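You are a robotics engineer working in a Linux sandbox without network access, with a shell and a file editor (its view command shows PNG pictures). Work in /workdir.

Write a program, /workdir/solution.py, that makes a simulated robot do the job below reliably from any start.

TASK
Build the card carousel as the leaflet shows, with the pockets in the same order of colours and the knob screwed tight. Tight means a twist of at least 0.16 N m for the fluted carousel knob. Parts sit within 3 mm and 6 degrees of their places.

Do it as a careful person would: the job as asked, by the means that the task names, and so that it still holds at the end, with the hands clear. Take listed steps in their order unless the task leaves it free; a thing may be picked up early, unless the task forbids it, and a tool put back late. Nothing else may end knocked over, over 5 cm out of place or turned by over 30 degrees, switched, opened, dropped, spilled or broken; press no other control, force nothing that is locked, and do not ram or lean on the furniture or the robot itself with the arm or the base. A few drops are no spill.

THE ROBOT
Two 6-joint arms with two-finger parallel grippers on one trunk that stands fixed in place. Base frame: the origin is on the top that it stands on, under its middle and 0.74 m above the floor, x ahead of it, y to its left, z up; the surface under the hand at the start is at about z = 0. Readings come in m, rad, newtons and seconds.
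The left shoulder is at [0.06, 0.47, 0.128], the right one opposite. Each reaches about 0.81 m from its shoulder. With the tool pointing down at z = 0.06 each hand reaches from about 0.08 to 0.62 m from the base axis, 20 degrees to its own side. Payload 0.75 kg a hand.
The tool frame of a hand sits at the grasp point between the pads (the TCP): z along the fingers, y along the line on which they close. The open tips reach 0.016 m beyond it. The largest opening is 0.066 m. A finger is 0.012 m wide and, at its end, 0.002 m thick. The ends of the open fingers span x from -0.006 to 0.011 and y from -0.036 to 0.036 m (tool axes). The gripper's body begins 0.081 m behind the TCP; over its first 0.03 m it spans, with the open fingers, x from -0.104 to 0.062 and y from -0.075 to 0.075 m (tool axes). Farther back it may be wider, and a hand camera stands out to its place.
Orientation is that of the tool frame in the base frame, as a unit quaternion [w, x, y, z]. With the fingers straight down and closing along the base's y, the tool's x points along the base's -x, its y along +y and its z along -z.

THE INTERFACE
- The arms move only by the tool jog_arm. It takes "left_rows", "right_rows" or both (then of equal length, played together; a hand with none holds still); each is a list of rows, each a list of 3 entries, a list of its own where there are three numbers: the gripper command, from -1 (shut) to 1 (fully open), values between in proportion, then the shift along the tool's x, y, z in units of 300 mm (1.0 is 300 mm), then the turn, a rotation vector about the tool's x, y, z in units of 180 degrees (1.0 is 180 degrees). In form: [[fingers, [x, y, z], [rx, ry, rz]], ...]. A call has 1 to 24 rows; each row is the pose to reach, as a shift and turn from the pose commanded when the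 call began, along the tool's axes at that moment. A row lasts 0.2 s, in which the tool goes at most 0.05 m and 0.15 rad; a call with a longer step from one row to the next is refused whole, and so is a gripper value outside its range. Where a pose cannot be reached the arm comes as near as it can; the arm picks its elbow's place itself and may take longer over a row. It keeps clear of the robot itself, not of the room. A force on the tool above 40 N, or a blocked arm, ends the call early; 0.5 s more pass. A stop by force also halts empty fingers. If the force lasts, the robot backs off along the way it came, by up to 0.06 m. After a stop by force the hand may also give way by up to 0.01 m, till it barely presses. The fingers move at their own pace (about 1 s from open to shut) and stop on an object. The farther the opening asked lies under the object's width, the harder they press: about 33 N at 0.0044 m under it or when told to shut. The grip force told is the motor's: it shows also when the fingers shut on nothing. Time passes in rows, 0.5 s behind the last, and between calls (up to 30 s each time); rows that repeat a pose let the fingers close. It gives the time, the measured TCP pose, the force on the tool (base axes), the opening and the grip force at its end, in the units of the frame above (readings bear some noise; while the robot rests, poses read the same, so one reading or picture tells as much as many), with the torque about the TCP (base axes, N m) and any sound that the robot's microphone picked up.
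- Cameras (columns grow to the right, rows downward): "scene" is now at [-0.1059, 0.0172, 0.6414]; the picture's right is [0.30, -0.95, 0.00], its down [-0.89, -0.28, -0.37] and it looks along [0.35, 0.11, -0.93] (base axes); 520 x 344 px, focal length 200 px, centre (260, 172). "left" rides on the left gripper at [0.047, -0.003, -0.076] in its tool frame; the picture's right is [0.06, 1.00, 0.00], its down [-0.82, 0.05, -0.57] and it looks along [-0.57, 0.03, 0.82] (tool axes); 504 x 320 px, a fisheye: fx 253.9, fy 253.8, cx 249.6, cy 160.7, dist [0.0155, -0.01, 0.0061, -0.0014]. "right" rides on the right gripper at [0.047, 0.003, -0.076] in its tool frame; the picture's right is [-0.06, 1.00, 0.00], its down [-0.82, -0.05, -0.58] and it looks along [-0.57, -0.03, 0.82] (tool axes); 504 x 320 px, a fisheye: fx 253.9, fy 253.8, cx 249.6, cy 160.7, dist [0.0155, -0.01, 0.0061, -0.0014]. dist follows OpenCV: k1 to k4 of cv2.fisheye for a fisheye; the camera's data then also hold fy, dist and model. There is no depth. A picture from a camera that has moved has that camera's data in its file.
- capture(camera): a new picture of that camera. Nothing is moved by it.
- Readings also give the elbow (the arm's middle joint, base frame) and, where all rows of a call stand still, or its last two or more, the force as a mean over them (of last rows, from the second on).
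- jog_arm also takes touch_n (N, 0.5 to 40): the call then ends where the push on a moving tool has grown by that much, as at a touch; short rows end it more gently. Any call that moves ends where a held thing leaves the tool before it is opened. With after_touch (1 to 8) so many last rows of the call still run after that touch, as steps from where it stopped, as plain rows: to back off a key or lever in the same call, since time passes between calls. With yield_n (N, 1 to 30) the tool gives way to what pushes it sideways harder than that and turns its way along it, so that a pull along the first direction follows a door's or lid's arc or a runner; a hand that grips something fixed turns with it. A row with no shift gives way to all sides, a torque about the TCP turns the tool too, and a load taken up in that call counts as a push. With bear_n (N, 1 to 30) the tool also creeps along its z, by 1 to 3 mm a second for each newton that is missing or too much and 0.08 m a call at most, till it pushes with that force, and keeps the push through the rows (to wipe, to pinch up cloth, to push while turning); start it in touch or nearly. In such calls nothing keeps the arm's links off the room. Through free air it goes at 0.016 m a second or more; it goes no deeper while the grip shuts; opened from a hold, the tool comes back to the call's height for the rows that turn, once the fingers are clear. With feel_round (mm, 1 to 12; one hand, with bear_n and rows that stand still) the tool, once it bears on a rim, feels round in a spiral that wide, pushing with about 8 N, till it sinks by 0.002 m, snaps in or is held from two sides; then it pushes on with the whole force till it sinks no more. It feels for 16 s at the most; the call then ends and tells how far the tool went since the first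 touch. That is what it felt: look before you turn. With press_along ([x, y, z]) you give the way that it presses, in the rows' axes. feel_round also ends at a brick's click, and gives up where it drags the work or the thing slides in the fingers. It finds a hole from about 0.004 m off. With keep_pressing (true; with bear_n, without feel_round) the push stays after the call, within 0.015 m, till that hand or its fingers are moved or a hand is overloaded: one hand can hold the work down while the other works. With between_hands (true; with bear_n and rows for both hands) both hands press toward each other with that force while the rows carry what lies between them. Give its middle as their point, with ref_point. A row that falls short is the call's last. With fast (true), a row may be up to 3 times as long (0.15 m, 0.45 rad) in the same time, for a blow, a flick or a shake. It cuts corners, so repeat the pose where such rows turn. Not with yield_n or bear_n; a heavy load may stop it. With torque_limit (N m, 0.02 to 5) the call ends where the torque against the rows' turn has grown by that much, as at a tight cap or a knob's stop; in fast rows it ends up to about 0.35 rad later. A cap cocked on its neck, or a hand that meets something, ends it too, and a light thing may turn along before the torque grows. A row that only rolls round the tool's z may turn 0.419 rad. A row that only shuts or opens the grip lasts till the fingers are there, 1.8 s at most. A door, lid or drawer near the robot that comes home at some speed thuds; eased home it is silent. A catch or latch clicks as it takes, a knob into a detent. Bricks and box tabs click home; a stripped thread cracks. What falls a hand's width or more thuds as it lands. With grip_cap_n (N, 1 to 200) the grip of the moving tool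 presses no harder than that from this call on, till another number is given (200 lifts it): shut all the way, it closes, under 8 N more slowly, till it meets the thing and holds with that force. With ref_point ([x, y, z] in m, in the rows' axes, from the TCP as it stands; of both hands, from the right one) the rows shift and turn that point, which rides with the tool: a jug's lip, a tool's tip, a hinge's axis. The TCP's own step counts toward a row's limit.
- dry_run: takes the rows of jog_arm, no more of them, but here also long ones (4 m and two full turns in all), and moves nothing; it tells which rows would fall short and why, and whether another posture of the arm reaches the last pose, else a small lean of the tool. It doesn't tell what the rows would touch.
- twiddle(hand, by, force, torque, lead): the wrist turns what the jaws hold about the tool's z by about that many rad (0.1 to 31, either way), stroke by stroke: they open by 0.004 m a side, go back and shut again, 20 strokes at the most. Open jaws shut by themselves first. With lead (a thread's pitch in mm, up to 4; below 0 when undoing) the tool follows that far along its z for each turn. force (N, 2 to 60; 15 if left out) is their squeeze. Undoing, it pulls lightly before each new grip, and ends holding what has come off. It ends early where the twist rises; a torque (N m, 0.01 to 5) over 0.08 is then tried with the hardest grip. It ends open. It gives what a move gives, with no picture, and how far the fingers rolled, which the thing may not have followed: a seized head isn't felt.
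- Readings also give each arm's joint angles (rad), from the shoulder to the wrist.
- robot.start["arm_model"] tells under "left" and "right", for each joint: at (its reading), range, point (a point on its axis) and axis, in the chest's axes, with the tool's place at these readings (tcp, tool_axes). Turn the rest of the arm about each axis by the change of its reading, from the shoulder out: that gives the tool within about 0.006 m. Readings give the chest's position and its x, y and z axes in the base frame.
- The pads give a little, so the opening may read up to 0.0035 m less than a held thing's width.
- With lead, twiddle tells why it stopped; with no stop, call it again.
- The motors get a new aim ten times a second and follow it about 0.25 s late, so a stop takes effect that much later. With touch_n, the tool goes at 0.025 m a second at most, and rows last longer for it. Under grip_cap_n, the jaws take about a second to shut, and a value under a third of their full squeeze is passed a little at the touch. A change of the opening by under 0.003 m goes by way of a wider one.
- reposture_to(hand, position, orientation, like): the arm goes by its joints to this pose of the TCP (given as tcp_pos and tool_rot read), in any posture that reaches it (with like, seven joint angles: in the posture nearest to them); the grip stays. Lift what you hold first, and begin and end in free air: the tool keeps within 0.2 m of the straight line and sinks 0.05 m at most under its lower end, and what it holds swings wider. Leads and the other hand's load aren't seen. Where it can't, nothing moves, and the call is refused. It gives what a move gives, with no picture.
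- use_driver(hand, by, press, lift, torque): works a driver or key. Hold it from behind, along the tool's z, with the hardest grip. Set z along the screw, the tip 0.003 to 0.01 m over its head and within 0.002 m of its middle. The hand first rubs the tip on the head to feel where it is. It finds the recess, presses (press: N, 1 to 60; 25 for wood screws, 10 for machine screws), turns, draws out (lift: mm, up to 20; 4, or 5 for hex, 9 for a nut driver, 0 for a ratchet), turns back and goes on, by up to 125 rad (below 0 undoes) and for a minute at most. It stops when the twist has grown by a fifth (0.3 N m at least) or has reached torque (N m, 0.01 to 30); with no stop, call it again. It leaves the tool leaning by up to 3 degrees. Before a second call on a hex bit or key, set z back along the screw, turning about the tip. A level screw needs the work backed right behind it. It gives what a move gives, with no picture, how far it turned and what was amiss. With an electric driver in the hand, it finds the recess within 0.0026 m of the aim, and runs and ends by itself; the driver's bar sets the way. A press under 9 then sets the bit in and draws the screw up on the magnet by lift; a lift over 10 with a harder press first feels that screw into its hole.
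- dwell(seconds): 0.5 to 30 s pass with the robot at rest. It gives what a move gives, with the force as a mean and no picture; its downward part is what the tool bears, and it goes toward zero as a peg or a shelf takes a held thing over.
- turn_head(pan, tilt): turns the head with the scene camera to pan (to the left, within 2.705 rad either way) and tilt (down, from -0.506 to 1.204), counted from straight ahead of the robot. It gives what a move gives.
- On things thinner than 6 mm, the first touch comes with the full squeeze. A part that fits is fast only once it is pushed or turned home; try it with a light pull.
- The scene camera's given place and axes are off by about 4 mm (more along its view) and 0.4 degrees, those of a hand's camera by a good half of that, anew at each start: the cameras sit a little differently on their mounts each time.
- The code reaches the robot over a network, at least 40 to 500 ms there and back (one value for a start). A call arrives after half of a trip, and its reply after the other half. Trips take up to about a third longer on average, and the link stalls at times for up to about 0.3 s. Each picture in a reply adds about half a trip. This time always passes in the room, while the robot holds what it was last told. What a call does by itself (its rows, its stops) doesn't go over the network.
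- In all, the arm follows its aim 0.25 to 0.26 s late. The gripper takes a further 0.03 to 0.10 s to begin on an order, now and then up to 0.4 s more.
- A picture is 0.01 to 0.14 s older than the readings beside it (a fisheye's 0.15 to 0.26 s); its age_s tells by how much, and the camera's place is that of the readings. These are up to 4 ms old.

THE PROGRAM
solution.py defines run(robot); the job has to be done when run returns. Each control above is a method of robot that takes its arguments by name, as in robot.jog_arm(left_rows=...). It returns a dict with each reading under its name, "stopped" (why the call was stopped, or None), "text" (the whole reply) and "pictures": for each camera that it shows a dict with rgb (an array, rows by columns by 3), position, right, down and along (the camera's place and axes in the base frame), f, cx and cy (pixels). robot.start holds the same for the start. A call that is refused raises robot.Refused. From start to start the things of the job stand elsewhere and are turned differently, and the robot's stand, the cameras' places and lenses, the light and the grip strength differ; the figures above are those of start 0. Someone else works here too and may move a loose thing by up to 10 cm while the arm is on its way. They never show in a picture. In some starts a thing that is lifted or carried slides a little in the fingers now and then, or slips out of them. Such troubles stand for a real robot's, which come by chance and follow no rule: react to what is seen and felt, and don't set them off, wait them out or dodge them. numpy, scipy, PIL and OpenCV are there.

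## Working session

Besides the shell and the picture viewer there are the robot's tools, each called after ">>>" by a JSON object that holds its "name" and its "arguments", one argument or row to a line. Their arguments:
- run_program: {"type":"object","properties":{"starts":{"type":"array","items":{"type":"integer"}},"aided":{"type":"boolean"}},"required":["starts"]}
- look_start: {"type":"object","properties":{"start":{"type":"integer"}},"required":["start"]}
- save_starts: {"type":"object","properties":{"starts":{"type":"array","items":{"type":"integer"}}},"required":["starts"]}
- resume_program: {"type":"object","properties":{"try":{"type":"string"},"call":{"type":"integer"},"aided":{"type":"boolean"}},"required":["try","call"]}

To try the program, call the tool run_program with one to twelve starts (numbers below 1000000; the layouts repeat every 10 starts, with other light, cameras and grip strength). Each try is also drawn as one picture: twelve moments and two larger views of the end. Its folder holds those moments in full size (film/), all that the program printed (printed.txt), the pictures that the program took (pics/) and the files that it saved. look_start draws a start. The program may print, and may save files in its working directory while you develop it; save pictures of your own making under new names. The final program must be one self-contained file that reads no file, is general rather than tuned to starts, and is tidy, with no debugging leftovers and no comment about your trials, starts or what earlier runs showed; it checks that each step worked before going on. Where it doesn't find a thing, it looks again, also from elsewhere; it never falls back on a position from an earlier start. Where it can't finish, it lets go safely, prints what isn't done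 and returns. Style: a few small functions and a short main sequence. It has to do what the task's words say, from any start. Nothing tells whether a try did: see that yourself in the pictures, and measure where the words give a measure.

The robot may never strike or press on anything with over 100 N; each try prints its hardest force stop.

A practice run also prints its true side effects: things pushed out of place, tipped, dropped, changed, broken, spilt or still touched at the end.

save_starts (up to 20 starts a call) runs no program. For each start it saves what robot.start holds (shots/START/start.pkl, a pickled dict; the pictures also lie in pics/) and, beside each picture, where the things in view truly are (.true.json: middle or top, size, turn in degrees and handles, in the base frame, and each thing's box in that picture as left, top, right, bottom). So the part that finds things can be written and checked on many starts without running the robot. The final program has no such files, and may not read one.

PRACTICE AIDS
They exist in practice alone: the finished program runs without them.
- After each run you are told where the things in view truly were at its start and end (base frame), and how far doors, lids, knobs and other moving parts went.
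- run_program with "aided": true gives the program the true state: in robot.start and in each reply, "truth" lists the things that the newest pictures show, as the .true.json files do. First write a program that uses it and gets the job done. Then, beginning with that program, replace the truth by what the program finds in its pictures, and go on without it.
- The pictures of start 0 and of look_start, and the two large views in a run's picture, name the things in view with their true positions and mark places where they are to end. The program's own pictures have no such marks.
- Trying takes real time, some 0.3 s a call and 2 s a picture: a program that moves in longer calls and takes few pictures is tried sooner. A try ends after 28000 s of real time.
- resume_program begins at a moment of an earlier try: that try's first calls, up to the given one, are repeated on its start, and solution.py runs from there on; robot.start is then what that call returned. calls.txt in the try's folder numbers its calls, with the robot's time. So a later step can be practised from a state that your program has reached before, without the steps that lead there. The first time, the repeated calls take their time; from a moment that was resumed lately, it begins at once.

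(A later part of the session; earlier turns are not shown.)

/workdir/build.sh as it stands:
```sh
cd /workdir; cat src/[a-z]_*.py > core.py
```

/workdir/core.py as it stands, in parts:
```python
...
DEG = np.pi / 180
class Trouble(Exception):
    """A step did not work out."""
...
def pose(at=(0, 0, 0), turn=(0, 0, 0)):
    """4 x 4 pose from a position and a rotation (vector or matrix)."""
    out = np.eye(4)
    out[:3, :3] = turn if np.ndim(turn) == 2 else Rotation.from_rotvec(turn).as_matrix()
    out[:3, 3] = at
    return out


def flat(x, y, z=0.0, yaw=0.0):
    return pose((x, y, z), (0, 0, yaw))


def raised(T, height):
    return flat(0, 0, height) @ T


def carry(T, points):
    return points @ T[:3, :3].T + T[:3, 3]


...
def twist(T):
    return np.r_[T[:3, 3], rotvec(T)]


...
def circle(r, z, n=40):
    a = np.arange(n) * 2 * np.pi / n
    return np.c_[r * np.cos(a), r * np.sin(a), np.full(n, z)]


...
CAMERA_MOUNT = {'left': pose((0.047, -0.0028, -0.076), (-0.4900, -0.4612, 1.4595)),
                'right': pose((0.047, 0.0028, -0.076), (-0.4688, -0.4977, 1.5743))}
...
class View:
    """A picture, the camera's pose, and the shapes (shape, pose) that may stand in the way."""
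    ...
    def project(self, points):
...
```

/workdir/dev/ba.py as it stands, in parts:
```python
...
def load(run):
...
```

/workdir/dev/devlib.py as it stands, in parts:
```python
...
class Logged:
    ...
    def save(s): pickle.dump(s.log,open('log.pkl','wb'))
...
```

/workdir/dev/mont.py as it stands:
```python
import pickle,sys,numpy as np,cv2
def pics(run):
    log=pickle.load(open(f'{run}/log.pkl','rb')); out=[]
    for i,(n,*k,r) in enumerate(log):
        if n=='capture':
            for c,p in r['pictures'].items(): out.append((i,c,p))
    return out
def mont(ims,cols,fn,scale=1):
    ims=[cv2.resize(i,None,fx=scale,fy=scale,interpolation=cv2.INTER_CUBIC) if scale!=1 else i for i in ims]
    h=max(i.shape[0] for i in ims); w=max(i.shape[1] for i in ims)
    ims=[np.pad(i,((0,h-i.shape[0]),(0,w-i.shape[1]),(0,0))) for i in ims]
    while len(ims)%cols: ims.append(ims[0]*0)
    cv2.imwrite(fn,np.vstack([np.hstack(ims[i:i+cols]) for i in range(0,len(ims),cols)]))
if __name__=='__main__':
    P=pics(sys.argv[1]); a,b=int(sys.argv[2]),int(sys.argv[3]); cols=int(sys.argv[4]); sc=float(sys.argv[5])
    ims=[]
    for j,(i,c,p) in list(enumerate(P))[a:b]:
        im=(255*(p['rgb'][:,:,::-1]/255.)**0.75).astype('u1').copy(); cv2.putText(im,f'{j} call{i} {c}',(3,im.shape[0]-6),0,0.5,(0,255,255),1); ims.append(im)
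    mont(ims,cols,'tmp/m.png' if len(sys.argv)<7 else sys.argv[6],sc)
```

View /workdir/tmp/m.png

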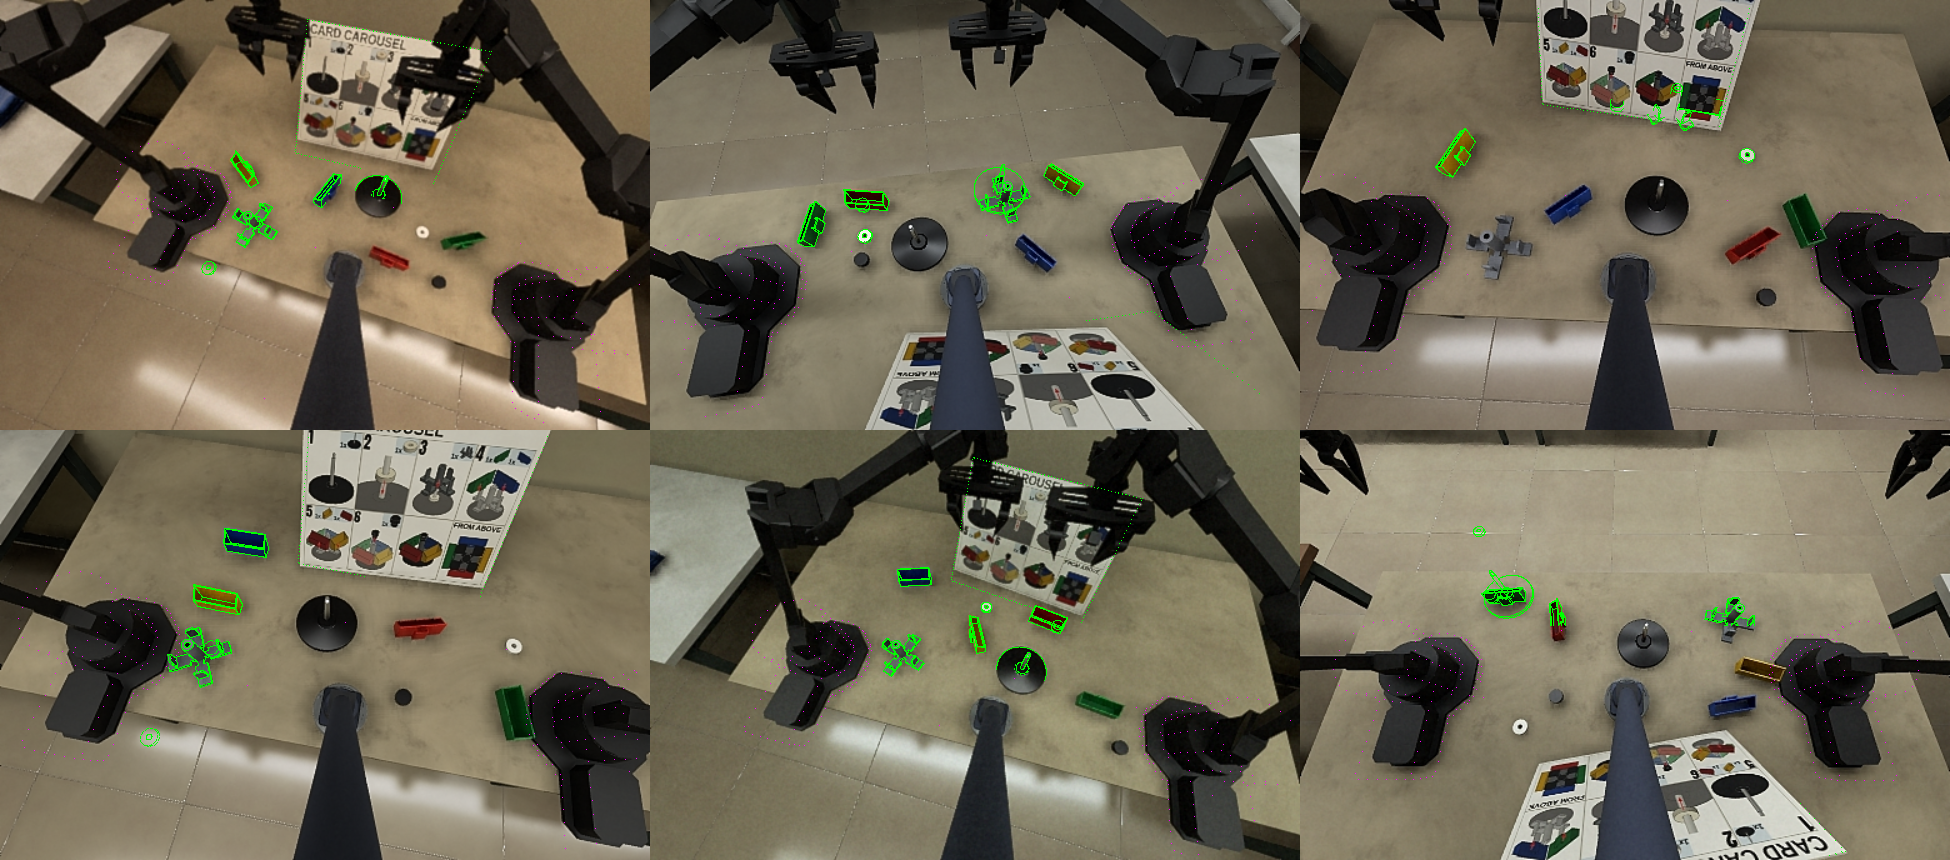

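```bash
cd /workdir && ls runs runs/* runs/*/film | head -80
```

```text
runs:
002_start1
003_start0
004_start0
005_start9

runs/002_start1:
pics

runs/003_start0:
calls.txt
film
film.png
log.pkl
pics
printed.txt
solution.py

runs/003_start0/film:
00_0s.png
01_0s.png
02_6s.png
03_6s.png
04_13s.png
05_13s.png
06_13s.png
07_13s.png
08_20s.png
09_20s.png
10_23s.png
11_23s.png

runs/004_start0:
calls.txt
film
film.png
log.pkl
pics
printed.txt
solution.py

runs/004_start0/film:
00_0s.png
01_13s.png
02_34s.png
03_48s.png
04_71s.png
05_86s.png
06_103s.png
07_116s.png
08_137s.png
09_154s.png
10_183s.png
11_195s.png

runs/005_start9:
calls.txt
film
film.png
log.pkl
pics
printed.txt
solution.py

runs/005_start9/film:
00_0s.png
01_12s.png
02_28s.png
03_39s.png
04_56s.png
05_87s.png
06_106s.png
07_118s.png
08_142s.png
09_161s.png
10_192s.png
11_210s.png
```

View /workdir/runs/005_start9/film.png

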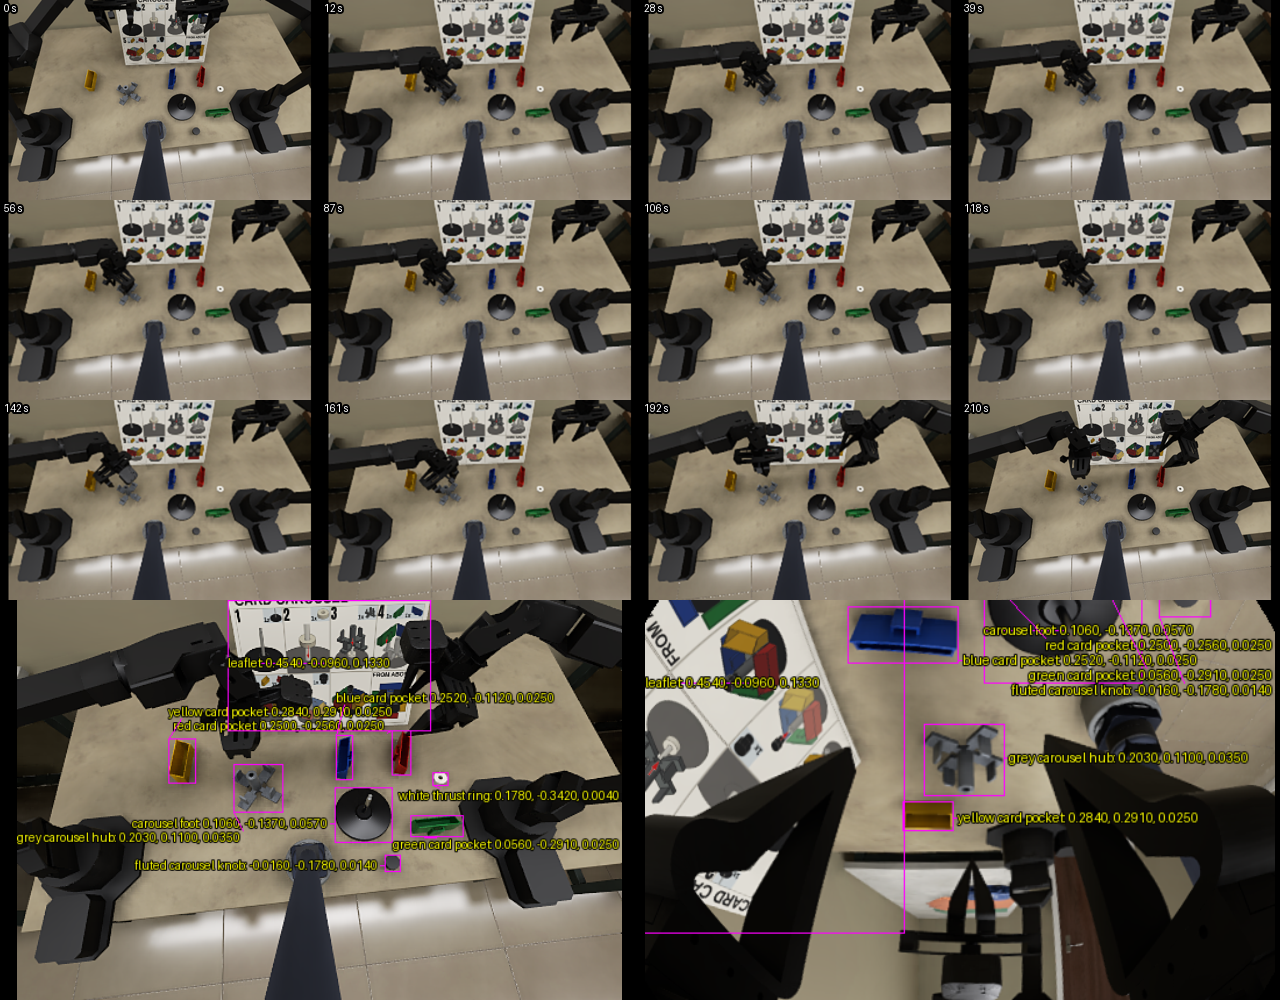

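```bash
cd /workdir && cat > tmp/mast.py <<'E'
import sys,pickle; sys.path[:0]=['.','dev']
from core import *
from mont import mont,pics
ims=[]
for run in ('runs/003_start0','runs/004_start0','runs/005_start9'):
    for i,c,p in pics(run):
        if c=='scene': continue
        v=View(p); q=v.project(np.array([[0,0,0.05],[-.03,0,0.2],[-.1,0,.4]]))
        if ((q>10)&(q<v.size-10)).all(1)[:2].all():
            im=(255*(p['rgb'][:,:,::-1]/255.)**0.6).astype('u1').copy()
            for z in np.arange(0,.5,.1):
              for x in (0,-.1,-.2):
                a=v.project(np.array([[x,0,z]]))[0]; cv2.circle(im,(int(a[0]),int(a[1])),2,(0,255,255) if x==0 else (0,0,255),-1)
            cv2.putText(im,f'{run[5:8]} {i} {c}',(3,14),0,.5,(0,255,0)); ims.append(im)
print(len(ims))
mont(ims[::max(1,len(ims)//9)][:9],3,'tmp/m.png',1.25)
E
python3 tmp/mast.py
```

```text
2
```

View /workdir/tmp/m.png

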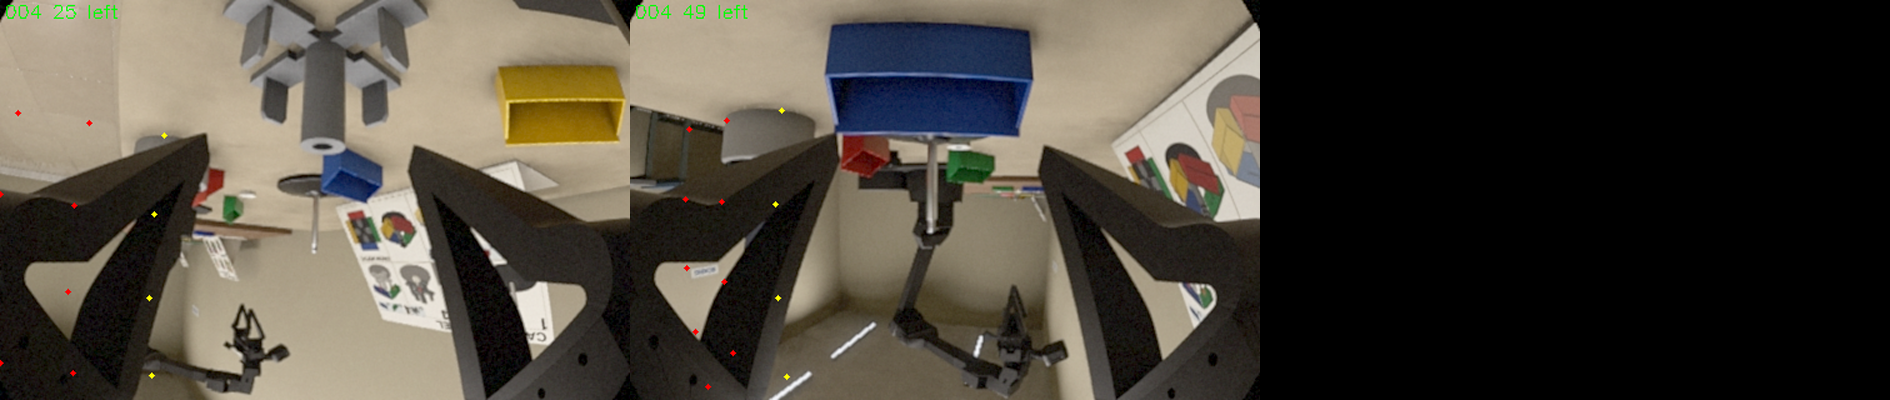

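```bash
cd /workdir && python3 - <<'E'
import pickle,numpy as np
s=pickle.load(open('shots/0/start.pkl','rb'))
for side in ('left','right'):
    m=s['arm_model'][side]
    print(type(m), m.keys() if isinstance(m,dict) else '')
    for k,v in m.items(): print(k, v if not isinstance(v,list) or not isinstance(v[0],dict) else '\n  '+'\n  '.join(map(str,v)))
print([k for k in s])
for i in range(20):
    s=pickle.load(open(f'shots/{i}/start.pkl','rb'))
    print(i,s['left_tcp_pos'],s['right_tcp_pos'],s['chest position'],s['chest axes'][0],s['left_joint angles'])
E
sed -n 1,12p runs/005_start9/calls.txt | cut -c1-300
```

```text
<class 'dict'> dict_keys(['at', 'range', 'point', 'axis', 'slides', 'tcp', 'tool_axes'])
at [0.6641, -0.06074, 0.0, 1.51652, -0.00262, 1.69629, 0.662]
range [[-3.05433, 3.05433], [-1.81514, 1.22173], [0.0, 0.0], [0.03491, 3.10669], [-3.05433, 3.05433], [-1.8326, 2.19911], [-3.05433, 3.05433]]
point [[0.06, 0.47, -0.048], [0.06, 0.47, 0.0], [0.06, 0.47, 0.0], [0.0925, 0.4446, 0.3031], [0.2489, 0.3221, 0.326], [0.3271, 0.2609, 0.3375], [0.3264, 0.2618, 0.2328]]
axis [[0.0, 0.0, -1.0], [0.6164, 0.7874, 0.0], [0.0, 0.0, 0.0], [0.6164, 0.7874, 0.0], [-0.7822, 0.6123, -0.1147], [0.6162, 0.7876, 0.0026], [0.0067, -0.0086, 0.9999]]
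slides [False, False, False, False, False, False, False]
tcp [0.3259, 0.2626, 0.1378]
tool_axes [[-1.0, 0.0011, 0.0059], [0.0011, 1.0, 0.0086], [-0.0059, 0.0086, -0.9999]]
<class 'dict'> dict_keys(['at', 'range', 'point', 'axis', 'slides', 'tcp', 'tool_axes'])
at [1.07163, 0.46199, 0.0, 0.79098, 0.0, 1.90049, 1.06867]
range [[-3.05433, 3.05433], [-1.81514, 1.22173], [0.0, 0.0], [0.03491, 3.10669], [-3.05433, 3.05433], [-1.8326, 2.19911], [-3.05433, 3.05433]]
point [[0.06, -0.47, -0.048], [0.06, -0.47, 0.0], [0.06, -0.47, 0.0], [0.1495, -0.3058, 0.242], [0.2405, -0.139, 0.3045], [0.2859, -0.0556, 0.3357], [0.2853, -0.0567, 0.231]]
axis [[0.0, 0.0, 1.0], [-0.878, 0.4787, 0.0], [0.0, 0.0, 0.0], [-0.878, 0.4787, 0.0], [0.4547, 0.8341, 0.3124], [-0.878, 0.4787, 0.0], [-0.0057, -0.0106, -0.9999]]
slides [False, False, False, False, False, False, False]
tcp [0.2849, -0.0577, 0.136]
tool_axes [[-1.0, -0.0022, 0.005], [-0.0022, 0.9999, -0.0105], [-0.005, -0.0106, -0.9999]]
['stopped', 'text', 't', 'left_tcp_pos', 'left_tool_rot', 'left_wrist_force', 'left_torque', 'left_finger_gap', 'left_gripper_force', 'left_joint angles', 'left_elbow', 'right_tcp_pos', 'right_tool_rot', 'right_wrist_force', 'right_torque', 'right_finger_gap', 'right_gripper_force', 'right_joint angles', 'right_elbow', 'chest position', 'chest axes', 'head pan, tilt', 'pictures', 'arm_model']
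0 [0.3257, 0.2628, 0.2656] [0.285, -0.0576, 0.264] [-0.0, 0.0, 0.128] [1.0, 0.0004, 0.0] [0.665, -0.061, 0.0, 1.517, -0.003, 1.696, 0.661]
1 [0.3154, 0.1614, 0.2652] [0.3393, -0.1022, 0.2646] [-0.0001, -0.0001, 0.1281] [1.0, -0.0002, 0.0] [0.88, 0.159, 0.0, 1.243, 0.0, 1.747, 0.88]
2 [0.2694, 0.2301, 0.3176] [0.3006, -0.47, 0.3263] [0.0, 0.0, 0.128] [1.0, 0.0, 0.0] [0.853, -0.089, 0.0, 1.37, 0.0, 1.869, 0.852]
3 [0.3294, 0.4189, 0.3325] [0.3003, -0.4699, 0.3265] [-0.0, -0.0, 0.128] [1.0, 0.0, 0.0] [0.187, -0.22, 0.0, 1.456, 0.002, 1.915, 0.185]
4 [0.3373, 0.11, 0.2642] [0.2759, -0.0887, 0.3003] [0.0, -0.0, 0.128] [1.0, 0.0, 0.0] [0.915, 0.386, 0.0, 0.915, 0.002, 1.855, 0.913]
5 [0.3045, 0.2868, 0.3461] [0.3003, -0.47, 0.3265] [0.0001, 0.0001, 0.1281] [1.0, 0.0, 0.0] [0.642, -0.098, 0.0, 1.281, 0.002, 1.969, 0.641]
6 [0.2944, 0.2979, 0.322] [0.3004, -0.4701, 0.3264] [0.0001, 0.0, 0.1279] [1.0, 0.0, 0.0] [0.634, -0.176, 0.0, 1.449, 0.0, 1.88, 0.632]
7 [0.3086, 0.1746, 0.2855] [0.2821, -0.0681, 0.2921] [0.0, -0.0, 0.128] [1.0, 0.0, 0.0] [0.871, 0.124, 0.0, 1.222, 0.0, 1.81, 0.869]
8 [0.3006, 0.4703, 0.3267] [0.3003, -0.4697, 0.3225] [0.0, 0.0001, 0.128] [1.0, 0.0, 0.0] [-0.002, -0.337, 0.0, 1.583, 0.0, 1.901, -0.003]
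9 [0.3441, 0.0854, 0.2637] [0.3015, -0.1853, 0.2655] [0.0001, 0.0, 0.128] [1.0, 0.0004, 0.0] [0.935, 0.515, 0.0, 0.703, 0.0, 1.937, 0.932]
10 [0.2871, 0.2078, 0.297] [0.2879, -0.0375, 0.2635] [-0.0, 0.0, 0.128] [1.0, 0.0004, 0.0] [0.857, -0.009, 0.0, 1.349, 0.0, 1.813, 0.857]
11 [0.3413, 0.2421, 0.2656] [0.2859, -0.051, 0.2645] [-0.0001, 0.0001, 0.1279] [1.0, -0.0002, 0.0] [0.681, 0.024, 0.0, 1.417, 0.002, 1.71, 0.679]
12 [0.3774, 0.3223, 0.2658] [0.3443, -0.0845, 0.2638] [-0.0001, 0.0001, 0.1279] [1.0, 0.0004, 0.0] [0.436, -0.016, 0.0, 1.466, 0.0, 1.703, 0.435]
13 [0.3724, 0.4717, 0.2664] [0.3003, -0.4699, 0.3266] [0.0001, -0.0, 0.128] [1.0, 0.0, 0.0] [-0.007, -0.143, 0.0, 1.606, 0.0, 1.689, -0.009]
14 [0.3203, 0.1517, 0.2649] [0.3363, -0.1112, 0.2639] [0.0001, 0.0001, 0.1281] [1.0, 0.0, 0.0] [0.885, 0.202, 0.0, 1.185, 0.0, 1.766, 0.883]
15 [0.2825, 0.3083, 0.3108] [0.3, -0.4698, 0.3265] [0.0002, 0.0, 0.1281] [1.0, 0.0, 0.0] [0.627, -0.239, 0.0, 1.55, 0.002, 1.841, 0.625]
16 [0.3336, 0.3231, 0.2644] [0.3003, -0.47, 0.3263] [0.0, 0.0001, 0.1281] [1.0, 0.0, 0.0] [0.494, -0.148, 0.0, 1.616, 0.0, 1.684, 0.49]
17 [0.301, 0.1873, 0.2977] [0.2844, -0.057, 0.2638] [-0.0, 0.0001, 0.1281] [1.0, 0.0004, 0.0] [0.866, 0.082, 0.0, 1.236, 0.0, 1.838, 0.864]
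18 [0.3006, 0.4704, 0.3266] [0.3004, -0.4699, 0.3228] [-0.0001, 0.0, 0.128] [1.0, 0.0, 0.0] [-0.002, -0.337, 0.0, 1.583, 0.0, 1.901, -0.003]
19 [0.2854, 0.0538, 0.2633] [0.3691, -0.2862, 0.2656] [0.0, -0.0001, 0.128] [1.0, 0.0004, 0.0] [1.075, 0.485, 0.0, 0.754, 0.0, 1.918, 1.073]
1 2.1 s jog_arm
2 4.5 s jog_arm
3 5.8 s reposture_to
4 7.4 s jog_arm
5 8.7 s jog_arm
6 10.4 s jog_arm
7 10.7 s capture
8 12.1 s jog_arm
9 13.8 s jog_arm
10 14.1 s capture
11 15.7 s jog_arm
12 17.3 s jog_arm
```

```bash
cd /workdir && cat > tmp/t_fk.py <<'E'
import sys,pickle,json; sys.path[:0]=['.','dev']
from core import *
np.set_printoptions(precision=4,suppress=True,linewidth=200)
def rd(r,side):
    w,x,y,z=r[side+'_tool_rot']; return pose(r[side+'_tcp_pos'],Rotation.from_quat([x,y,z,w]).as_matrix())
for i in range(0,20,2):
    s=pickle.load(open(f'shots/{i}/start.pkl','rb'))
    print(i,*[twist(inv(CAMERA_MOUNT[c])@inv(rd(s,c))@View(s['pictures'][c]).told)*1000//.1/10 for c in ('left','right')], s['pictures']['left']['f'],s['pictures']['scene']['f'], s['pictures']['scene']['position'], s['head pan, tilt'])
log=pickle.load(open('runs/005_start9/log.pkl','rb'))
print(log[4][2]['text'])
print(log[4][2]['left_tool_rot'],log[4][2]['left_tcp_pos'])
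E
python3 tmp/t_fk.py
```

```text
0 [-0.8 -0.8 -1.1 -0.8  0.6  1.3] [-0.1 -0.4 -0.2 -1.5  0.7  0. ] 253.9 199.9 [-0.1059  0.0172  0.6414] [0.309, 1.194]
2 [-0.2  1.3  0.6 -0.8  0.2  1.7] [-0.1 -0.2  0.3  0.8  0.   0.7] 253.9 265.5 [-0.1036  0.0021  0.641 ] [0.038, 1.201]
4 [-0.4 -0.9 -1.5 -0.4 -0.4  0.4] [-0.3 -0.1 -0.3 -2.3 -0.6  0.2] 253.9 201.1 [-0.1005  0.0146  0.6449] [0.241, 1.134]
6 [-1.6  0.9 -0.3  1.   0.8  1.1] [ 0.1 -0.4  0.1 -2.   1.   0.8] 253.9 221.1 [-0.0967 -0.0026  0.6467] [-0.042, 1.105]
8 [-1.2  0.4  0.1 -1.9 -0.1 -2. ] [-0.5  0.1 -0.1  0.9 -0.6 -1.6] 253.9 212.4 [-0.1036  0.0001  0.641 ] [0.002, 1.201]
10 [-1.4  0.5 -0.6 -1.9  2.2 -0.1] [-0.1  0.1  0.   0.3 -0.1 -0.3] 253.9 266.7 [-0.1036 -0.0006  0.6411] [-0.009, 1.201]
12 [-1.   0.2 -0.5  1.9 -1.7 -2.3] [ 0.2 -0.3  0.3  0.  -1.4 -1.5] 253.9 230.8 [-0.1042  0.0052  0.6407] [0.093, 1.204]
14 [ 1.3  0.8 -0.1  0.6  1.2  0.1] [ 0.2  0.1  0.2  0.3 -1.4 -0.2] 253.9 221.2 [-0.0978  0.0004  0.6457] [0.005, 1.121]
16 [-0.3 -0.9 -1.3 -0.6  0.8  0.4] [ 0.  -0.2  0.1  0.9  0.6  0.9] 253.9 228.0 [-0.1001  0.0073  0.6442] [0.122, 1.145]
18 [ 1.4  0.7  0.  -1.6  1.6 -0.1] [ 0.1 -0.2  0.1  1.4  1.4  0. ] 253.9 242.9 [-0.1038 -0.0094  0.6393] [-0.166, 1.201]
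t: 7.4
left_tcp_pos: [0.1873, 0.1266, 0.1096]
left_tool_rot: [-0.08, 0.382, 0.92, 0.037]
left_wrist_force: [1.1, -2.6, 5.4]
left_mean force: [0.82, -2.87, 5.19]
left_torque: [0.37, 0.09, -0.05]
left_finger_gap: 0.066
left_gripper_force: 0.1
left_joint angles: [1.182, 0.199, 0.0, 1.728, 0.063, 1.382, 0.379]
left_elbow: [0.105, 0.361, 0.4102]
right_tcp_pos: [0.2506, -0.3471, 0.2579]
right_tool_rot: [-0.005, -0.001, 1.0, 0.0]
right_wrist_force: [4.7, 4.3, 1.2]
right_mean force: [5.37, 4.43, 1.28]
right_torque: [0.14, -0.36, -0.02]
right_finger_gap: 0.066
right_gripper_force: 0.1
right_joint angles: [0.567, -0.426, 0.0, 1.89, 0.005, 1.688, 0.567]
right_elbow: [0.0012, -0.507, 0.4261]
left joints allow a turn about the tool's z of: [3.316, -2.618]
chest position: [0.0001, 0.0, 0.128]
chest axes: [[1.0, 0.0, 0.0], [0.0, 1.0, 0.0], [0.0, 0.0, 1.0]]
head pan, tilt: [-0.108, 1.19]
[-0.08, 0.382, 0.92, 0.037] [0.1873, 0.1266, 0.1096]
```

```bash
cd /workdir && cat > src/c_arm.py <<'E'


# ---------------------------------------------------------------- the arms

JOINTS = [0, 1, 3, 4, 5, 6]  # the third entry of the joint readings is not a joint
ENCODER_STEP = 2 * np.pi / 4096
UPPER_ARM, FOREARM, WRIST = np.array([0.06, 0, 0.3]), 0.3, 0.1997
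DOWN = pose(turn=(0, np.pi, 0))


def sag(q):
    """How far each joint must be aimed beyond its place, to bear the arm's weight."""
    upper, fore = np.sin(q[1] + 0.2), np.sin(q[1] + q[2])
    return np.array([0, -0.008 * upper - 0.006 * fore, -0.006 * fore, 0, 0, 0])


class Arm:
    """One arm. Its joints are soft, stick, and read wrong by a degree or two; it learns all three."""

    def __init__(self, robot, side):
        self.robot, self.side = robot, side
        model = robot.start['arm_model'][side]
        self.shoulder = np.add(model['point'][1], robot.start['chest position'])
        self.mirror = np.where([1, 0, 0, 1, 0, 1], model['axis'][0][2], 1)
        self.limits = np.array(model['range'])[JOINTS].T
        self.play = np.c_[np.zeros(6), (0.004, 0.016, 0.009, 0.004, 0.006, 0.005)]  # middle and half width
        self.play_doubt = np.tile(np.diag([0.004, 0.001]) ** 2, (6, 1, 1))
        self.error, self.error_doubt = np.zeros(6), np.eye(6) * (1.5 * DEG) ** 2
        self.mount, self.grip, self.aim = CAMERA_MOUNT[side], 1.0, None
        self.read(robot.start)

    def read(self, reply):
        self.reply, self.gap = reply, reply[self.side + '_finger_gap']
        steps = np.round(np.array(reply[self.side + '_joint angles'])[JOINTS] / ENCODER_STEP)
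        self.q = self.mirror * steps * ENCODER_STEP

    def forward(self, q):
        return (pose(self.shoulder, (0, 0, q[0])) @ pose(turn=(0, q[1], 0)) @ pose(UPPER_ARM, (0, q[2], 0))
                @ pose((0, 0, FOREARM), (0, 0, q[3])) @ pose(turn=(0, q[4], 0)) @ pose((0, 0, WRIST), (0, 0, q[5])))

    def joints(self, T):
        """The joint angles for a tool pose, elbow up; None where it is out of reach."""
        x, y, z = carry(T, np.array([0, 0, -WRIST])) - self.shoulder
        upper, far, bend = norm(UPPER_ARM), norm([x, y, z]), np.arctan2(UPPER_ARM[0], UPPER_ARM[2])
        if far > upper + FOREARM - 0.004:
            return None
        slope, waist = np.arctan2(np.hypot(x, y), z), np.arctan2(y, x)
        shoulder = slope - np.arccos((upper ** 2 + far ** 2 - FOREARM ** 2) / (2 * upper * far)) - bend
        fore = slope + np.arccos((FOREARM ** 2 + far ** 2 - upper ** 2) / (2 * FOREARM * far))
        rest = Rotation.from_euler('ZY', (waist, fore)).inv() * Rotation.from_matrix(T[:3, :3])
        return np.r_[waist, shoulder, fore - shoulder, rest.as_euler('ZYZ')]

    def reserve(self, T):
        """How far the joints are from their limits at a tool pose (rad); below 0 where it is out of reach."""
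        q = self.joints(T)
        return -1 if q is None else min((q - self.limits[0]).min(), (self.limits[1] - q).min())

    @property
    def tool(self):
        return self.forward(self.q + self.error)

    def settle(self):
        """Aims the arm afresh where it stands; needed after calls that shift the aim by themselves."""
        self.aim = self.forward(self.q + sag(self.q) + self.play[:, 0])
        x, y, z, w = Rotation.from_matrix(self.aim[:3, :3]).as_quat().tolist()
        self.read(self.robot.reposture_to(hand=self.side, position=self.aim[:3, 3].tolist(), orientation=[w, x, y, z]))

    def play_rows(self, aims, **options):
        for i in range(0, len(aims), 24):
            steps = [twist(inv(self.aim) @ aim) for aim in aims[i:i + 24]]
            rows = [[self.grip, (s[:3] / 0.3).tolist(), (s[3:] / np.pi).tolist()] for s in steps]
            self.read(self.robot.jog_arm(**{self.side + '_rows': rows}, **options))
            self.aim = aims[i:i + 24][-1]
            if self.reply['stopped']:
                self.aim = self.forward(self.q)
                raise Trouble(f"the {self.side} arm stopped: {self.reply['stopped']}")

    def sweep(self, q, goal, pace):
        """Joint angles from q to a tool pose, evenly in bearing, reach, height and the tool's turn."""
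        if self.reserve(goal) < 0:
            raise Trouble(f'the {self.side} arm cannot reach {goal[:3, 3].round(3)}')
        start, end = self.forward(q), self.joints(goal)
        count = int(max(norm((goal - start)[:3, 3]) / pace, (abs(end - q)[[0, 5]].sum()) / (3 * pace),
                        abs(end - q).max() / (3 * pace))) + 1
        ends = [T[:3, 3] - self.shoulder for T in (start, goal)]
        polar = np.array([(np.arctan2(y, x), np.hypot(x, y), z) for x, y, z in ends])
        path = []
        for part in np.arange(1, count) / count:
            T, (bearing, reach, height) = self.forward(q + part * (end - q)), np.dot((1 - part, part), polar)
            T[:3, 3] = self.shoulder + (reach * np.cos(bearing), reach * np.sin(bearing), height)
            path.append(self.joints(T) if self.reserve(T) >= 0 else q + part * (end - q))
        return path + [end]

    def move(self, *goals, pace=0.028, free=True):
        """Moves the tool through the goals, leading each joint by its friction. Returns what is lacking."""
        before, path = self.q, [self.q + self.error]
        for goal in goals:
            path += self.sweep(path[-1], goal, pace)
        path = np.array(path) - self.error
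        way, aims = np.zeros(6), []
        for last, q in zip(path, path[1:]):
            way = np.where(abs(q - last) > 0.0002, np.sign(q - last), way) * (abs(path - before).max(0) > 0.0008)
            aims.append(self.forward(q + sag(q) + self.play[:, 0] + way * self.play[:, 1]))
        end = path[-1]
        self.play_rows(aims + aims[-1:] * 3 + [self.forward(end + sag(end) + self.play[:, 0])])
        travel = abs(end - before).sum()
        self.error_doubt += np.eye(6) * (0.3 * DEG) ** 2 * travel
        self.play_doubt += np.diag([0.0015, 0.0005]) ** 2 * travel + 0.0002 ** 2 * np.eye(2)
        for j in np.flatnonzero(way * free):
            h = np.array([1, way[j]])
            gain = self.play_doubt[j] @ h / (h @ self.play_doubt[j] @ h + 0.0006 ** 2)
            self.play[j] += gain * np.clip(end[j] - self.q[j], -0.008, 0.008)
            self.play_doubt[j] -= np.outer(gain, h @ self.play_doubt[j])
        return goals[-1][:3, 3] - self.tool[:3, 3]

    def fingers(self, gap):
        """Sets the opening (0 grips) and returns the opening reached."""
        self.grip = float(np.clip(gap / 0.033 - 1, -1, 1))
        self.play_rows([self.aim] * 3)
        return self.gap

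    def polar(self, bearing, reach, height, roll=0.0):
        """A tool-down pose, given from the shoulder; a bearing above 0 lies toward the robot's middle."""
        bearing *= -np.sign(self.shoulder[1])
        return flat(*self.shoulder[:2], 0, bearing) @ flat(reach, 0, height, -roll) @ DOWN
E
sh build.sh
cat > solution.py <<'E'
import sys; sys.path[:0]=['/workdir/dev','/workdir']
from devlib import Logged
from core import *
import pickle
np.set_printoptions(precision=1,suppress=True,linewidth=200)
def run(robot):
    robot=Logged(robot); data=[]
    try:
        arms=[Arm(robot,s) for s in ('left','right')]
        def mv(a,*g,**k):
            b=a.q; p0=a.play.copy(); e=a.move(*g,**k); end=a.joints(g[-1])
            data.append((a.side,b,end,a.q,p0,a.play.copy())); return e
        for a in arms:
            a.settle(); T=a.tool; T[2,3]=max(T[2,3],0.3)
            mv(a,T,a.polar(0,0.26,0.3))
        robot.turn_head(pan=0,tilt=1.2); robot.capture(camera='scene')
        if robot.start['left_tcp_pos'][0] in (0.3257,0.3154):
          rng=np.random.default_rng(0)
          for a in arms:
            for b,lean in ((97,50),(70,50),(97,75)):
                T=a.polar(b*DEG,0.27,0.2)@pose(turn=(0,-lean*DEG*0.5,0))@flat(0,0,0,0)
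                if b==70: T=a.polar(55*DEG,0.36,0.2,roll=np.sign(a.shoulder[1])*75*DEG)@pose(turn=(0,-15*DEG,0))
                mv(a,T); robot.capture(camera=a.side)
            for k in range(12):
                r,z=rng.uniform(0.2,0.53),rng.uniform(0.14,0.2)
                b=(rng.uniform(-30,0) if k%2 else rng.uniform(62,68))*DEG
                T=a.polar(b,r,z,rng.uniform(-2,2))
                via=[a.polar(abs(a.q[0])*np.sign(-a.q[0]*a.shoulder[1]),0.26,0.2,a.q[5]),a.polar(b,0.26,0.2,a.q[5])]
                es=[mv(a,*via,T)]
                if k%2: T=raised(T,0.04-z); es.append(mv(a,T))
                for j in range(3):
                    T=flat(*rng.normal(0,0.002,3))@T@pose(turn=rng.normal(0,0.01,3)); es.append(mv(a,T))
                print(a.side,round(r,2),*[e*1000 for e in es])
            mv(a,a.polar(0,0.26,0.3)); print(a.play.T*1000)
    finally:
        robot.save(); pickle.dump(data,open('data.pkl','wb'))
E
```

```text
(no output)
```

```bash
cd /workdir && sed -i 's/rng.uniform(0.14,0.2)/rng.uniform(0.155,0.2)/' solution.py
```

```text
(no output)
```

>>> {"name": "run_program", "arguments": {
  "starts": [0,1],
  "aided": true
}}

```text
start 0: the program ran to its end; ended at 551 s after 169 calls; force stops 0; side effects: none; picture: runs/006_start0/film.png
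truly, at the start (base frame, m): carousel foot middle [0.239, -0.035, 0.057], turned -19.0 degrees; white thrust ring middle [0.168, -0.173, 0.004], turned 40.0 degrees; grey carousel hub middle [0.053, 0.266, 0.035], turned 79.0 degrees; red card pocket middle [0.066, -0.099, 0.025], turned 84.0 degrees; yellow card pocket middle [0.196, 0.356, 0.025], turned -125.0 degrees; blue card pocket middle [0.204, 0.102, 0.025], turned 163.0 degrees; green card pocket middle [0.17, -0.274, 0.025], turned 120.0 degrees; fluted carousel knob middle [0.048, -0.229, 0.014], turned 28.0 degrees; leaflet middle [0.46, 0.045, 0.133], turned -87.0 degrees
truly, at the end (base frame, m): carousel foot middle [0.239, -0.035, 0.057], turned -19.0 degrees; white thrust ring middle [0.168, -0.173, 0.004], turned 40.0 degrees; grey carousel hub middle [0.053, 0.266, 0.035], turned 79.0 degrees; red card pocket middle [0.066, -0.099, 0.025], turned 84.0 degrees; yellow card pocket middle [0.196, 0.356, 0.025], turned -125.0 degrees; blue card pocket middle [0.204, 0.102, 0.025], turned 163.0 degrees; green card pocket middle [0.17, -0.274, 0.025], turned 120.0 degrees; fluted carousel knob middle [0.048, -0.229, 0.014], turned 28.0 degrees
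left 0.41 [-0.1 -0.9  2.4] [-1.2  0.8  5. ] [0.1 1.7 0.7] [0.5 0.9 0.2]
left 0.42 [ 0.1 -0.5 -0.6] [ 1.1 -0.2 -0.6] [-0.3 -1.   0.1] [ 0.4 -0.3 -0.1] [-0.5  0.8 -1.3]
left 0.33 [-0.2  1.6  0.3] [-1.2 -0.3 -1. ] [ 0.  -0.   0.2] [-0.2 -0.6  0.7]
left 0.27 [-1.3  0.2  0.1] [ 2.1 -0.7  0.2] [-0.5 -0.7  0.7] [-1.3 -0.5 -1.5] [0.3 0.5 0.7]
left 0.51 [ 0.4 -1.3 -2.7] [0.1 0.7 1.9] [-0.9 -1.3 -0.9] [0.7 1.2 1.2]
left 0.44 [0.6 0.7 0.5] [-1.2 -0.4 -0.1] [ 0.  -0.3 -0.4] [ 0.3 -0.3  0.8] [-0.1  0.8  3.9]
left 0.34 [ 0.8 -0.2 -0.2] [-0.4 -0.7  0.5] [-0.7  1.4 -3.1] [-0.9  0.7 -2.1]
left 0.24 [ 0.9 -0.1 -0.4] [-0.4  2.1  0.3] [-1.3 -0.2  0. ] [1.8 0.6 1.8] [-0.1 -0.3  0.6]
left 0.45 [-1.1 -0.6 -0.8] [-0.7  0.7  0.4] [-0.9  0.5  3.8] [0.6 0.2 1.6]
left 0.26 [1.1 0.8 1.9] [-0.9 -0.7 -1.7] [-1.8 -0.6 -2.7] [0.1 0.1 0.4] [-0.7  0.3 -1. ]
left 0.41 [-0.4 -1.3  0.7] [ 0.1 -0.9  3.9] [-0.7 -0.5 -1.3] [-0.7 -1.   0.8]
left 0.5 [ 0.3  0.7 -0.9] [0.1 0.7 0.7] [-0.9 -1.8  0.9] [-1.1 -1.2  2.6] [-0.6  1.7 -0.2]
[[-0.6 -8.9 -4.4 -1.6  1.3 -0.2]
 [ 1.5 19.2  7.5  1.2  1.7  2.5]]
right 0.2 [ 0.4 -0.  -0.6] [-0.4 -0.3 -0.4] [-0.1 -0.4  1.8] [-0.8  0.4 -0.5]
right 0.22 [-0.5  0.2  0.1] [-1.  -0.1 -0. ] [ 1.  -0.1  2.4] [ 0.6  0.2 -0.5] [ 1.1 -0.6 -0.4]
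right 0.24 [-0.7 -1.  -0. ] [ 0.6  0.2 -0.2] [ 0.3  0.4 -0.1] [ 0.6  1.  -0.3]
right 0.38 [-1.5 -0.8 -0.2] [-0.3  1.1  0.1] [ 1.3 -0.7  0.5] [ 2.7 -0.9  4. ] [-0.1 -0.2  0.4]
right 0.47 [-0.4  1.  -2.8] [-0.3 -0.6  3.5] [ 1.7 -1.8 -1.9] [0.5 0.5 1.8]
right 0.51 [-0.6  2.   1.4] [-0.4 -1.1 -1.1] [ 0.3 -0.6  3.3] [ 0.1 -0.3  0.8] [-0.6 -0.6  0.9]
right 0.31 [0.7 1.5 0.8] [0.3 0.7 0.3] [ 0.  -0.2  0.6] [-0.   1.  -4.5]
right 0.42 [ 1.3 -0.9  1.6] [-1.5  0.6  0. ] [-1.8  1.2 -0.3] [-0.7 -0.2 -1.5] [0.9 0.2 0.2]
right 0.29 [ 0.1 -0.4  0.3] [ 0.5  0.6 -0.7] [ 0.2  0.1 -0.2] [-0.5  1.2  0.2]
right 0.27 [0.2 0.3 0.7] [0.1 0.5 0.7] [-0.9  0.6 -0.2] [-1.6  0.5 -3. ] [-0.2 -0.8 -0.3]
right 0.4 [1.1 0.2 0. ] [-0.6 -0.5  0.7] [-0.2  0.4  0.8] [ 0.4  0.2 -1.7]
right 0.35 [-0.7  0.1  0.3] [ 0.4 -0.8 -0.4] [ 1.2 -0.1  0.7] [0.  0.1 0.2] [0.9 0.4 1.2]
[[ 2.  -6.1 -8.5 -0.2  6.1  4.7]
 [ 3.1 14.2  7.1  2.7  4.1  3.7]]

start 1: the program ran to its end; ended at 528 s after 170 calls; force stops 0; side effects: none; picture: runs/006_start1/film.png
truly, at the start (base frame, m): carousel foot middle [0.122, 0.093, 0.057], turned 92.0 degrees; white thrust ring middle [0.157, 0.222, 0.004], turned -164.0 degrees; grey carousel hub middle [0.214, -0.126, 0.035], turned 9.0 degrees; red card pocket middle [0.247, 0.214, 0.025], turned -101.0 degrees; yellow card pocket middle [0.242, -0.281, 0.025], turned 43.0 degrees; blue card pocket middle [0.06, -0.167, 0.025], turned 40.0 degrees; green card pocket middle [0.196, 0.341, 0.025], turned 168.0 degrees; fluted carousel knob middle [0.095, 0.223, 0.014], turned 138.0 degrees
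truly, at the end (base frame, m): carousel foot middle [0.122, 0.093, 0.057], turned 92.0 degrees; white thrust ring middle [0.157, 0.222, 0.004], turned -164.0 degrees; grey carousel hub middle [0.214, -0.126, 0.035], turned 9.0 degrees; red card pocket middle [0.247, 0.214, 0.025], turned -101.0 degrees; yellow card pocket middle [0.242, -0.281, 0.025], turned 43.0 degrees; blue card pocket middle [0.06, -0.167, 0.025], turned 40.0 degrees; green card pocket middle [0.196, 0.341, 0.025], turned 168.0 degrees; fluted carousel knob middle [0.095, 0.223, 0.014], turned 138.0 degrees
left 0.41 [-0.5  1.3  2.6] [0.3 0.  5.7] [-0.7  0.5  1.5] [-1.3  0.3  1.2]
left 0.42 [ 1.3  0.8 -1.9] [ 2.4  3.  -1.1] [-1.2  1.2 -1.2] [-1.   0.2  2. ] [2.6 0.  2.7]
left 0.33 [0.7 1.4 1.1] [ 0.5 -1.1 -3.1] [-0.1  0.  -0.8] [-0.5 -1.9 -0. ]
left 0.27 [-2.8 -0.5 -1.1] [ 2.   1.8 -0.5] [2.7 1.8 0.9] [-0.9 -0.5 -2.4] [ 0.  -0.5  0.6]
left 0.51 [-0.6  0.5  0.6] [ 0.2 -1.2 -1.7] [-1.4 -0.4  1.9] [-1.  -0.5  0.6]
left 0.44 [-0.3 -0.7 -0.5] [ 1.5  0.2 -0.9] [ 1.  -0.2  3. ] [-2.1  1.  -0.5] [-1.3  0.4  3.7]
left 0.34 [0.7 1.2 1.1] [-0.2  0.5 -0. ] [-0.5  0.5 -0.9] [-1.  -0.7 -0.8]
left 0.24 [ 0.4 -0.2 -3. ] [1.7 0.1 0.5] [ 0.   1.  -0.1] [1.1 1.3 1.7] [0.7 1.2 0.4]
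left 0.45 [-0.8 -1.2 -0.9] [-1.9  0.9  1. ] [0.4 0.1 6. ] [-0.7  0.6  1. ]
left 0.26 [-0.9 -0.2 -0.6] [ 0.3 -1.8 -2.2] [-0.9 -0.3 -0.4] [1.  0.8 0.6] [ 0.8  1.2 -1.3]
left 0.41 [0.8 0.4 0.3] [-0.2  1.7  3.8] [-0.2 -1.3  0.7] [ 0.3  0.5 -2.3]
left 0.5 [-0.4 -1.2  0.5] [-0.1  0.8  0.3] [-1.  -0.3  0.8] [-1.3  0.1  2.5] [-0.7 -0.1  0.9]
[[ -6.3 -10.5   1.1   0.9   1.6  -7. ]
 [  3.   19.3   8.2   0.5   2.4   0.7]]
right 0.2 [0.3 0.4 0.1] [-0.7 -2.5 -1.3] [-0.9 -0.6 -0.8] [-0.3  0.7  1.3]
right 0.22 [0.2 0.3 0.4] [ 1.5 -2.2  2.7] [-2.2 -0.5 -0.2] [1.2 0.7 0.7] [-2.9  1.2 -0.5]
right 0.24 [-0.7  0.4 -1.9] [0.5 1.3 0.8] [-0.2  1.3  1.1] [ 1.3  0.6 -0.4]
right 0.38 [0.9 2.2 2.8] [-1.7  0.2 -0.8] [ 1.5  0.6 -0.8] [-0.2 -0.9  2.5] [ 0.5 -2.2  3.4]
right 0.47 [-1.6 -1.5 -1.3] [ 0.9 -0.6  1.6] [ 1.1  0.5 -0.4] [-0.3  0.4 -2.9]
right 0.51 [ 0.1 -0.1 -1. ] [ 0.  -0.2  2.2] [-0.3  0.4  3.2] [ 0.5 -0.  -0. ] [-0.5 -0.  -2.3]
right 0.31 [ 0.6  0.7 -2.5] [-0.7 -1.5  0.8] [ 0.4  1.4 -2.9] [-1.2  1.3 -1.4]
right 0.42 [ 0.7 -0.6  2.1] [ 0.9 -0.3  2.7] [-1.9 -1.4 -0.9] [-1.9 -2.  -0.4] [-0.2  1.1  0.2]
right 0.29 [-1.6 -0.6  0.2] [ 0.2  0.2 -0.8] [-0.7  1.5 -0.3] [ 0.1 -0.3 -0.7]
right 0.27 [ 0.4 -0.2  0.5] [-0.1  0.6 -0.3] [ 0.1 -0.7 -0.8] [-1.2 -0.9 -1.5] [2.  0.2 0.1]
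right 0.4 [-0.5 -2.5  1.4] [0.4 1.1 2. ] [-0.   0.   0.7] [ 0.2  1.2 -0.1]
right 0.35 [ 2.1  0.3 -0.1] [-2.   0.9 -1.1] [ 2.4 -2.1  1.8] [ 1.4 -1.4  1.6] [-1.6  0.4 -1.3]
[[-0.1 -7.8 -1.6  1.   0.1 -1.2]
 [ 3.7 15.9  3.8  0.4 -0.1  1.1]]
```

```bash
cd /workdir && cat > tmp/t_fr.py <<'E'
import sys,pickle; sys.path[:0]=['.','dev']
from core import *
import matplotlib; matplotlib.use('Agg')
import matplotlib.pyplot as plt
fig,ax=plt.subplots(4,6,figsize=(20,11))
for r,(run,side) in enumerate([(a,b) for a in ('runs/006_start0','runs/006_start1') for b in ('left','right')]):
    D=[d for d in pickle.load(open(run+'/data.pkl','rb')) if d[0]==side]
    for j in range(6):
        for k,(s,b,end,q,p0,p1) in enumerate(D):
            d=end[j]-b[j]
            if abs(d)<0.0008: continue
            w=np.sign(d); cmd=end[j]+p0[j,0]+w*p0[j,1]
            big=abs(end-b).max()>0.1
            ax[r,j].plot(k,(cmd-q[j])*1000,('o' if big else '.'),color='r' if w>0 else 'b',mfc='none' if big else None)
        ax[r,j].grid()
plt.tight_layout(); plt.savefig('tmp/m.png',dpi=90)
E
python3 tmp/t_fr.py
```

```text
Traceback (most recent call last):
  File "/workdir/tmp/t_fr.py", line 3, in <module>
    import matplotlib; matplotlib.use('Agg')
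    ^^^^^^^^^^^^^^^^^
ModuleNotFoundError: No module named 'matplotlib'
```

```bash
cd /workdir && cat > dev/plot.py <<'E'
import numpy as np,cv2
def panel(series,w=320,h=240,title=''):
    """series: list of (x,y,bgr,style) style: '.', 'o', '-'"""
    im=np.full((h,w,3),255,'u1')
    X=np.concatenate([np.ravel(s[0]) for s in series]); Y=np.concatenate([np.ravel(s[1]) for s in series])
    x0,x1,y0,y1=X.min(),X.max()+1e-9,Y.min(),Y.max()+1e-9
    f=lambda x,y:(int(35+(x-x0)/(x1-x0)*(w-45)),int(h-18-(y-y0)/(y1-y0)*(h-36)))
    def ticks(a,b):
        st=10**np.floor(np.log10((b-a)/3)); st*=[1,2,5,10][np.searchsorted([1.3,2.6,6.5],(b-a)/4/st)]; return np.arange(np.ceil(a/st),b/st)*st
    for t in ticks(y0,y1): cv2.line(im,f(x0,t),f(x1,t),(220,)*3); cv2.putText(im,f'{t:.3g}',(0,f(x0,t)[1]+4),0,.35,(0,0,0))
    for t in ticks(x0,x1): cv2.line(im,f(t,y0),f(t,y1),(220,)*3); cv2.putText(im,f'{t:.3g}',(f(t,y0)[0]-8,h-4),0,.35,(0,0,0))
    for x,y,c,s in series:
        P=[f(a,b) for a,b in zip(np.ravel(x),np.ravel(y))]
        if s=='-': [cv2.line(im,a,b,c,1) for a,b in zip(P,P[1:])]
        else: [cv2.circle(im,p,4 if s=='o' else 2,c,1 if s=='o' else -1) for p in P]
    cv2.putText(im,title,(40,11),0,.4,(0,0,0)); return im
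E
cat > tmp/t_fr.py <<'E'
import sys,pickle; sys.path[:0]=['.','dev']
from core import *
from plot import panel; from mont import mont
ims=[]
for r,(run,side) in enumerate([(a,b) for a in ('runs/006_start0','runs/006_start1') for b in ('left','right')]):
    D=[d for d in pickle.load(open(run+'/data.pkl','rb')) if d[0]==side]
    for j in range(6):
        S=[]
        for k,(s,b,end,q,p0,p1) in enumerate(D):
            d=end[j]-b[j]
            if abs(d)<0.0008: continue
            w=np.sign(d); cmd=end[j]+p0[j,0]+w*p0[j,1]
            big=abs(end-b).max()>0.1
            S.append((k,(cmd-q[j])*1000,(0,0,255) if w>0 else (255,0,0),'o' if big else '.'))
        ims.append(panel(S,title=f'{run[-1]} {side} j{j}'))
mont(ims,6,'tmp/m.png')
E
python3 tmp/t_fr.py
```

```text
(no output)
```

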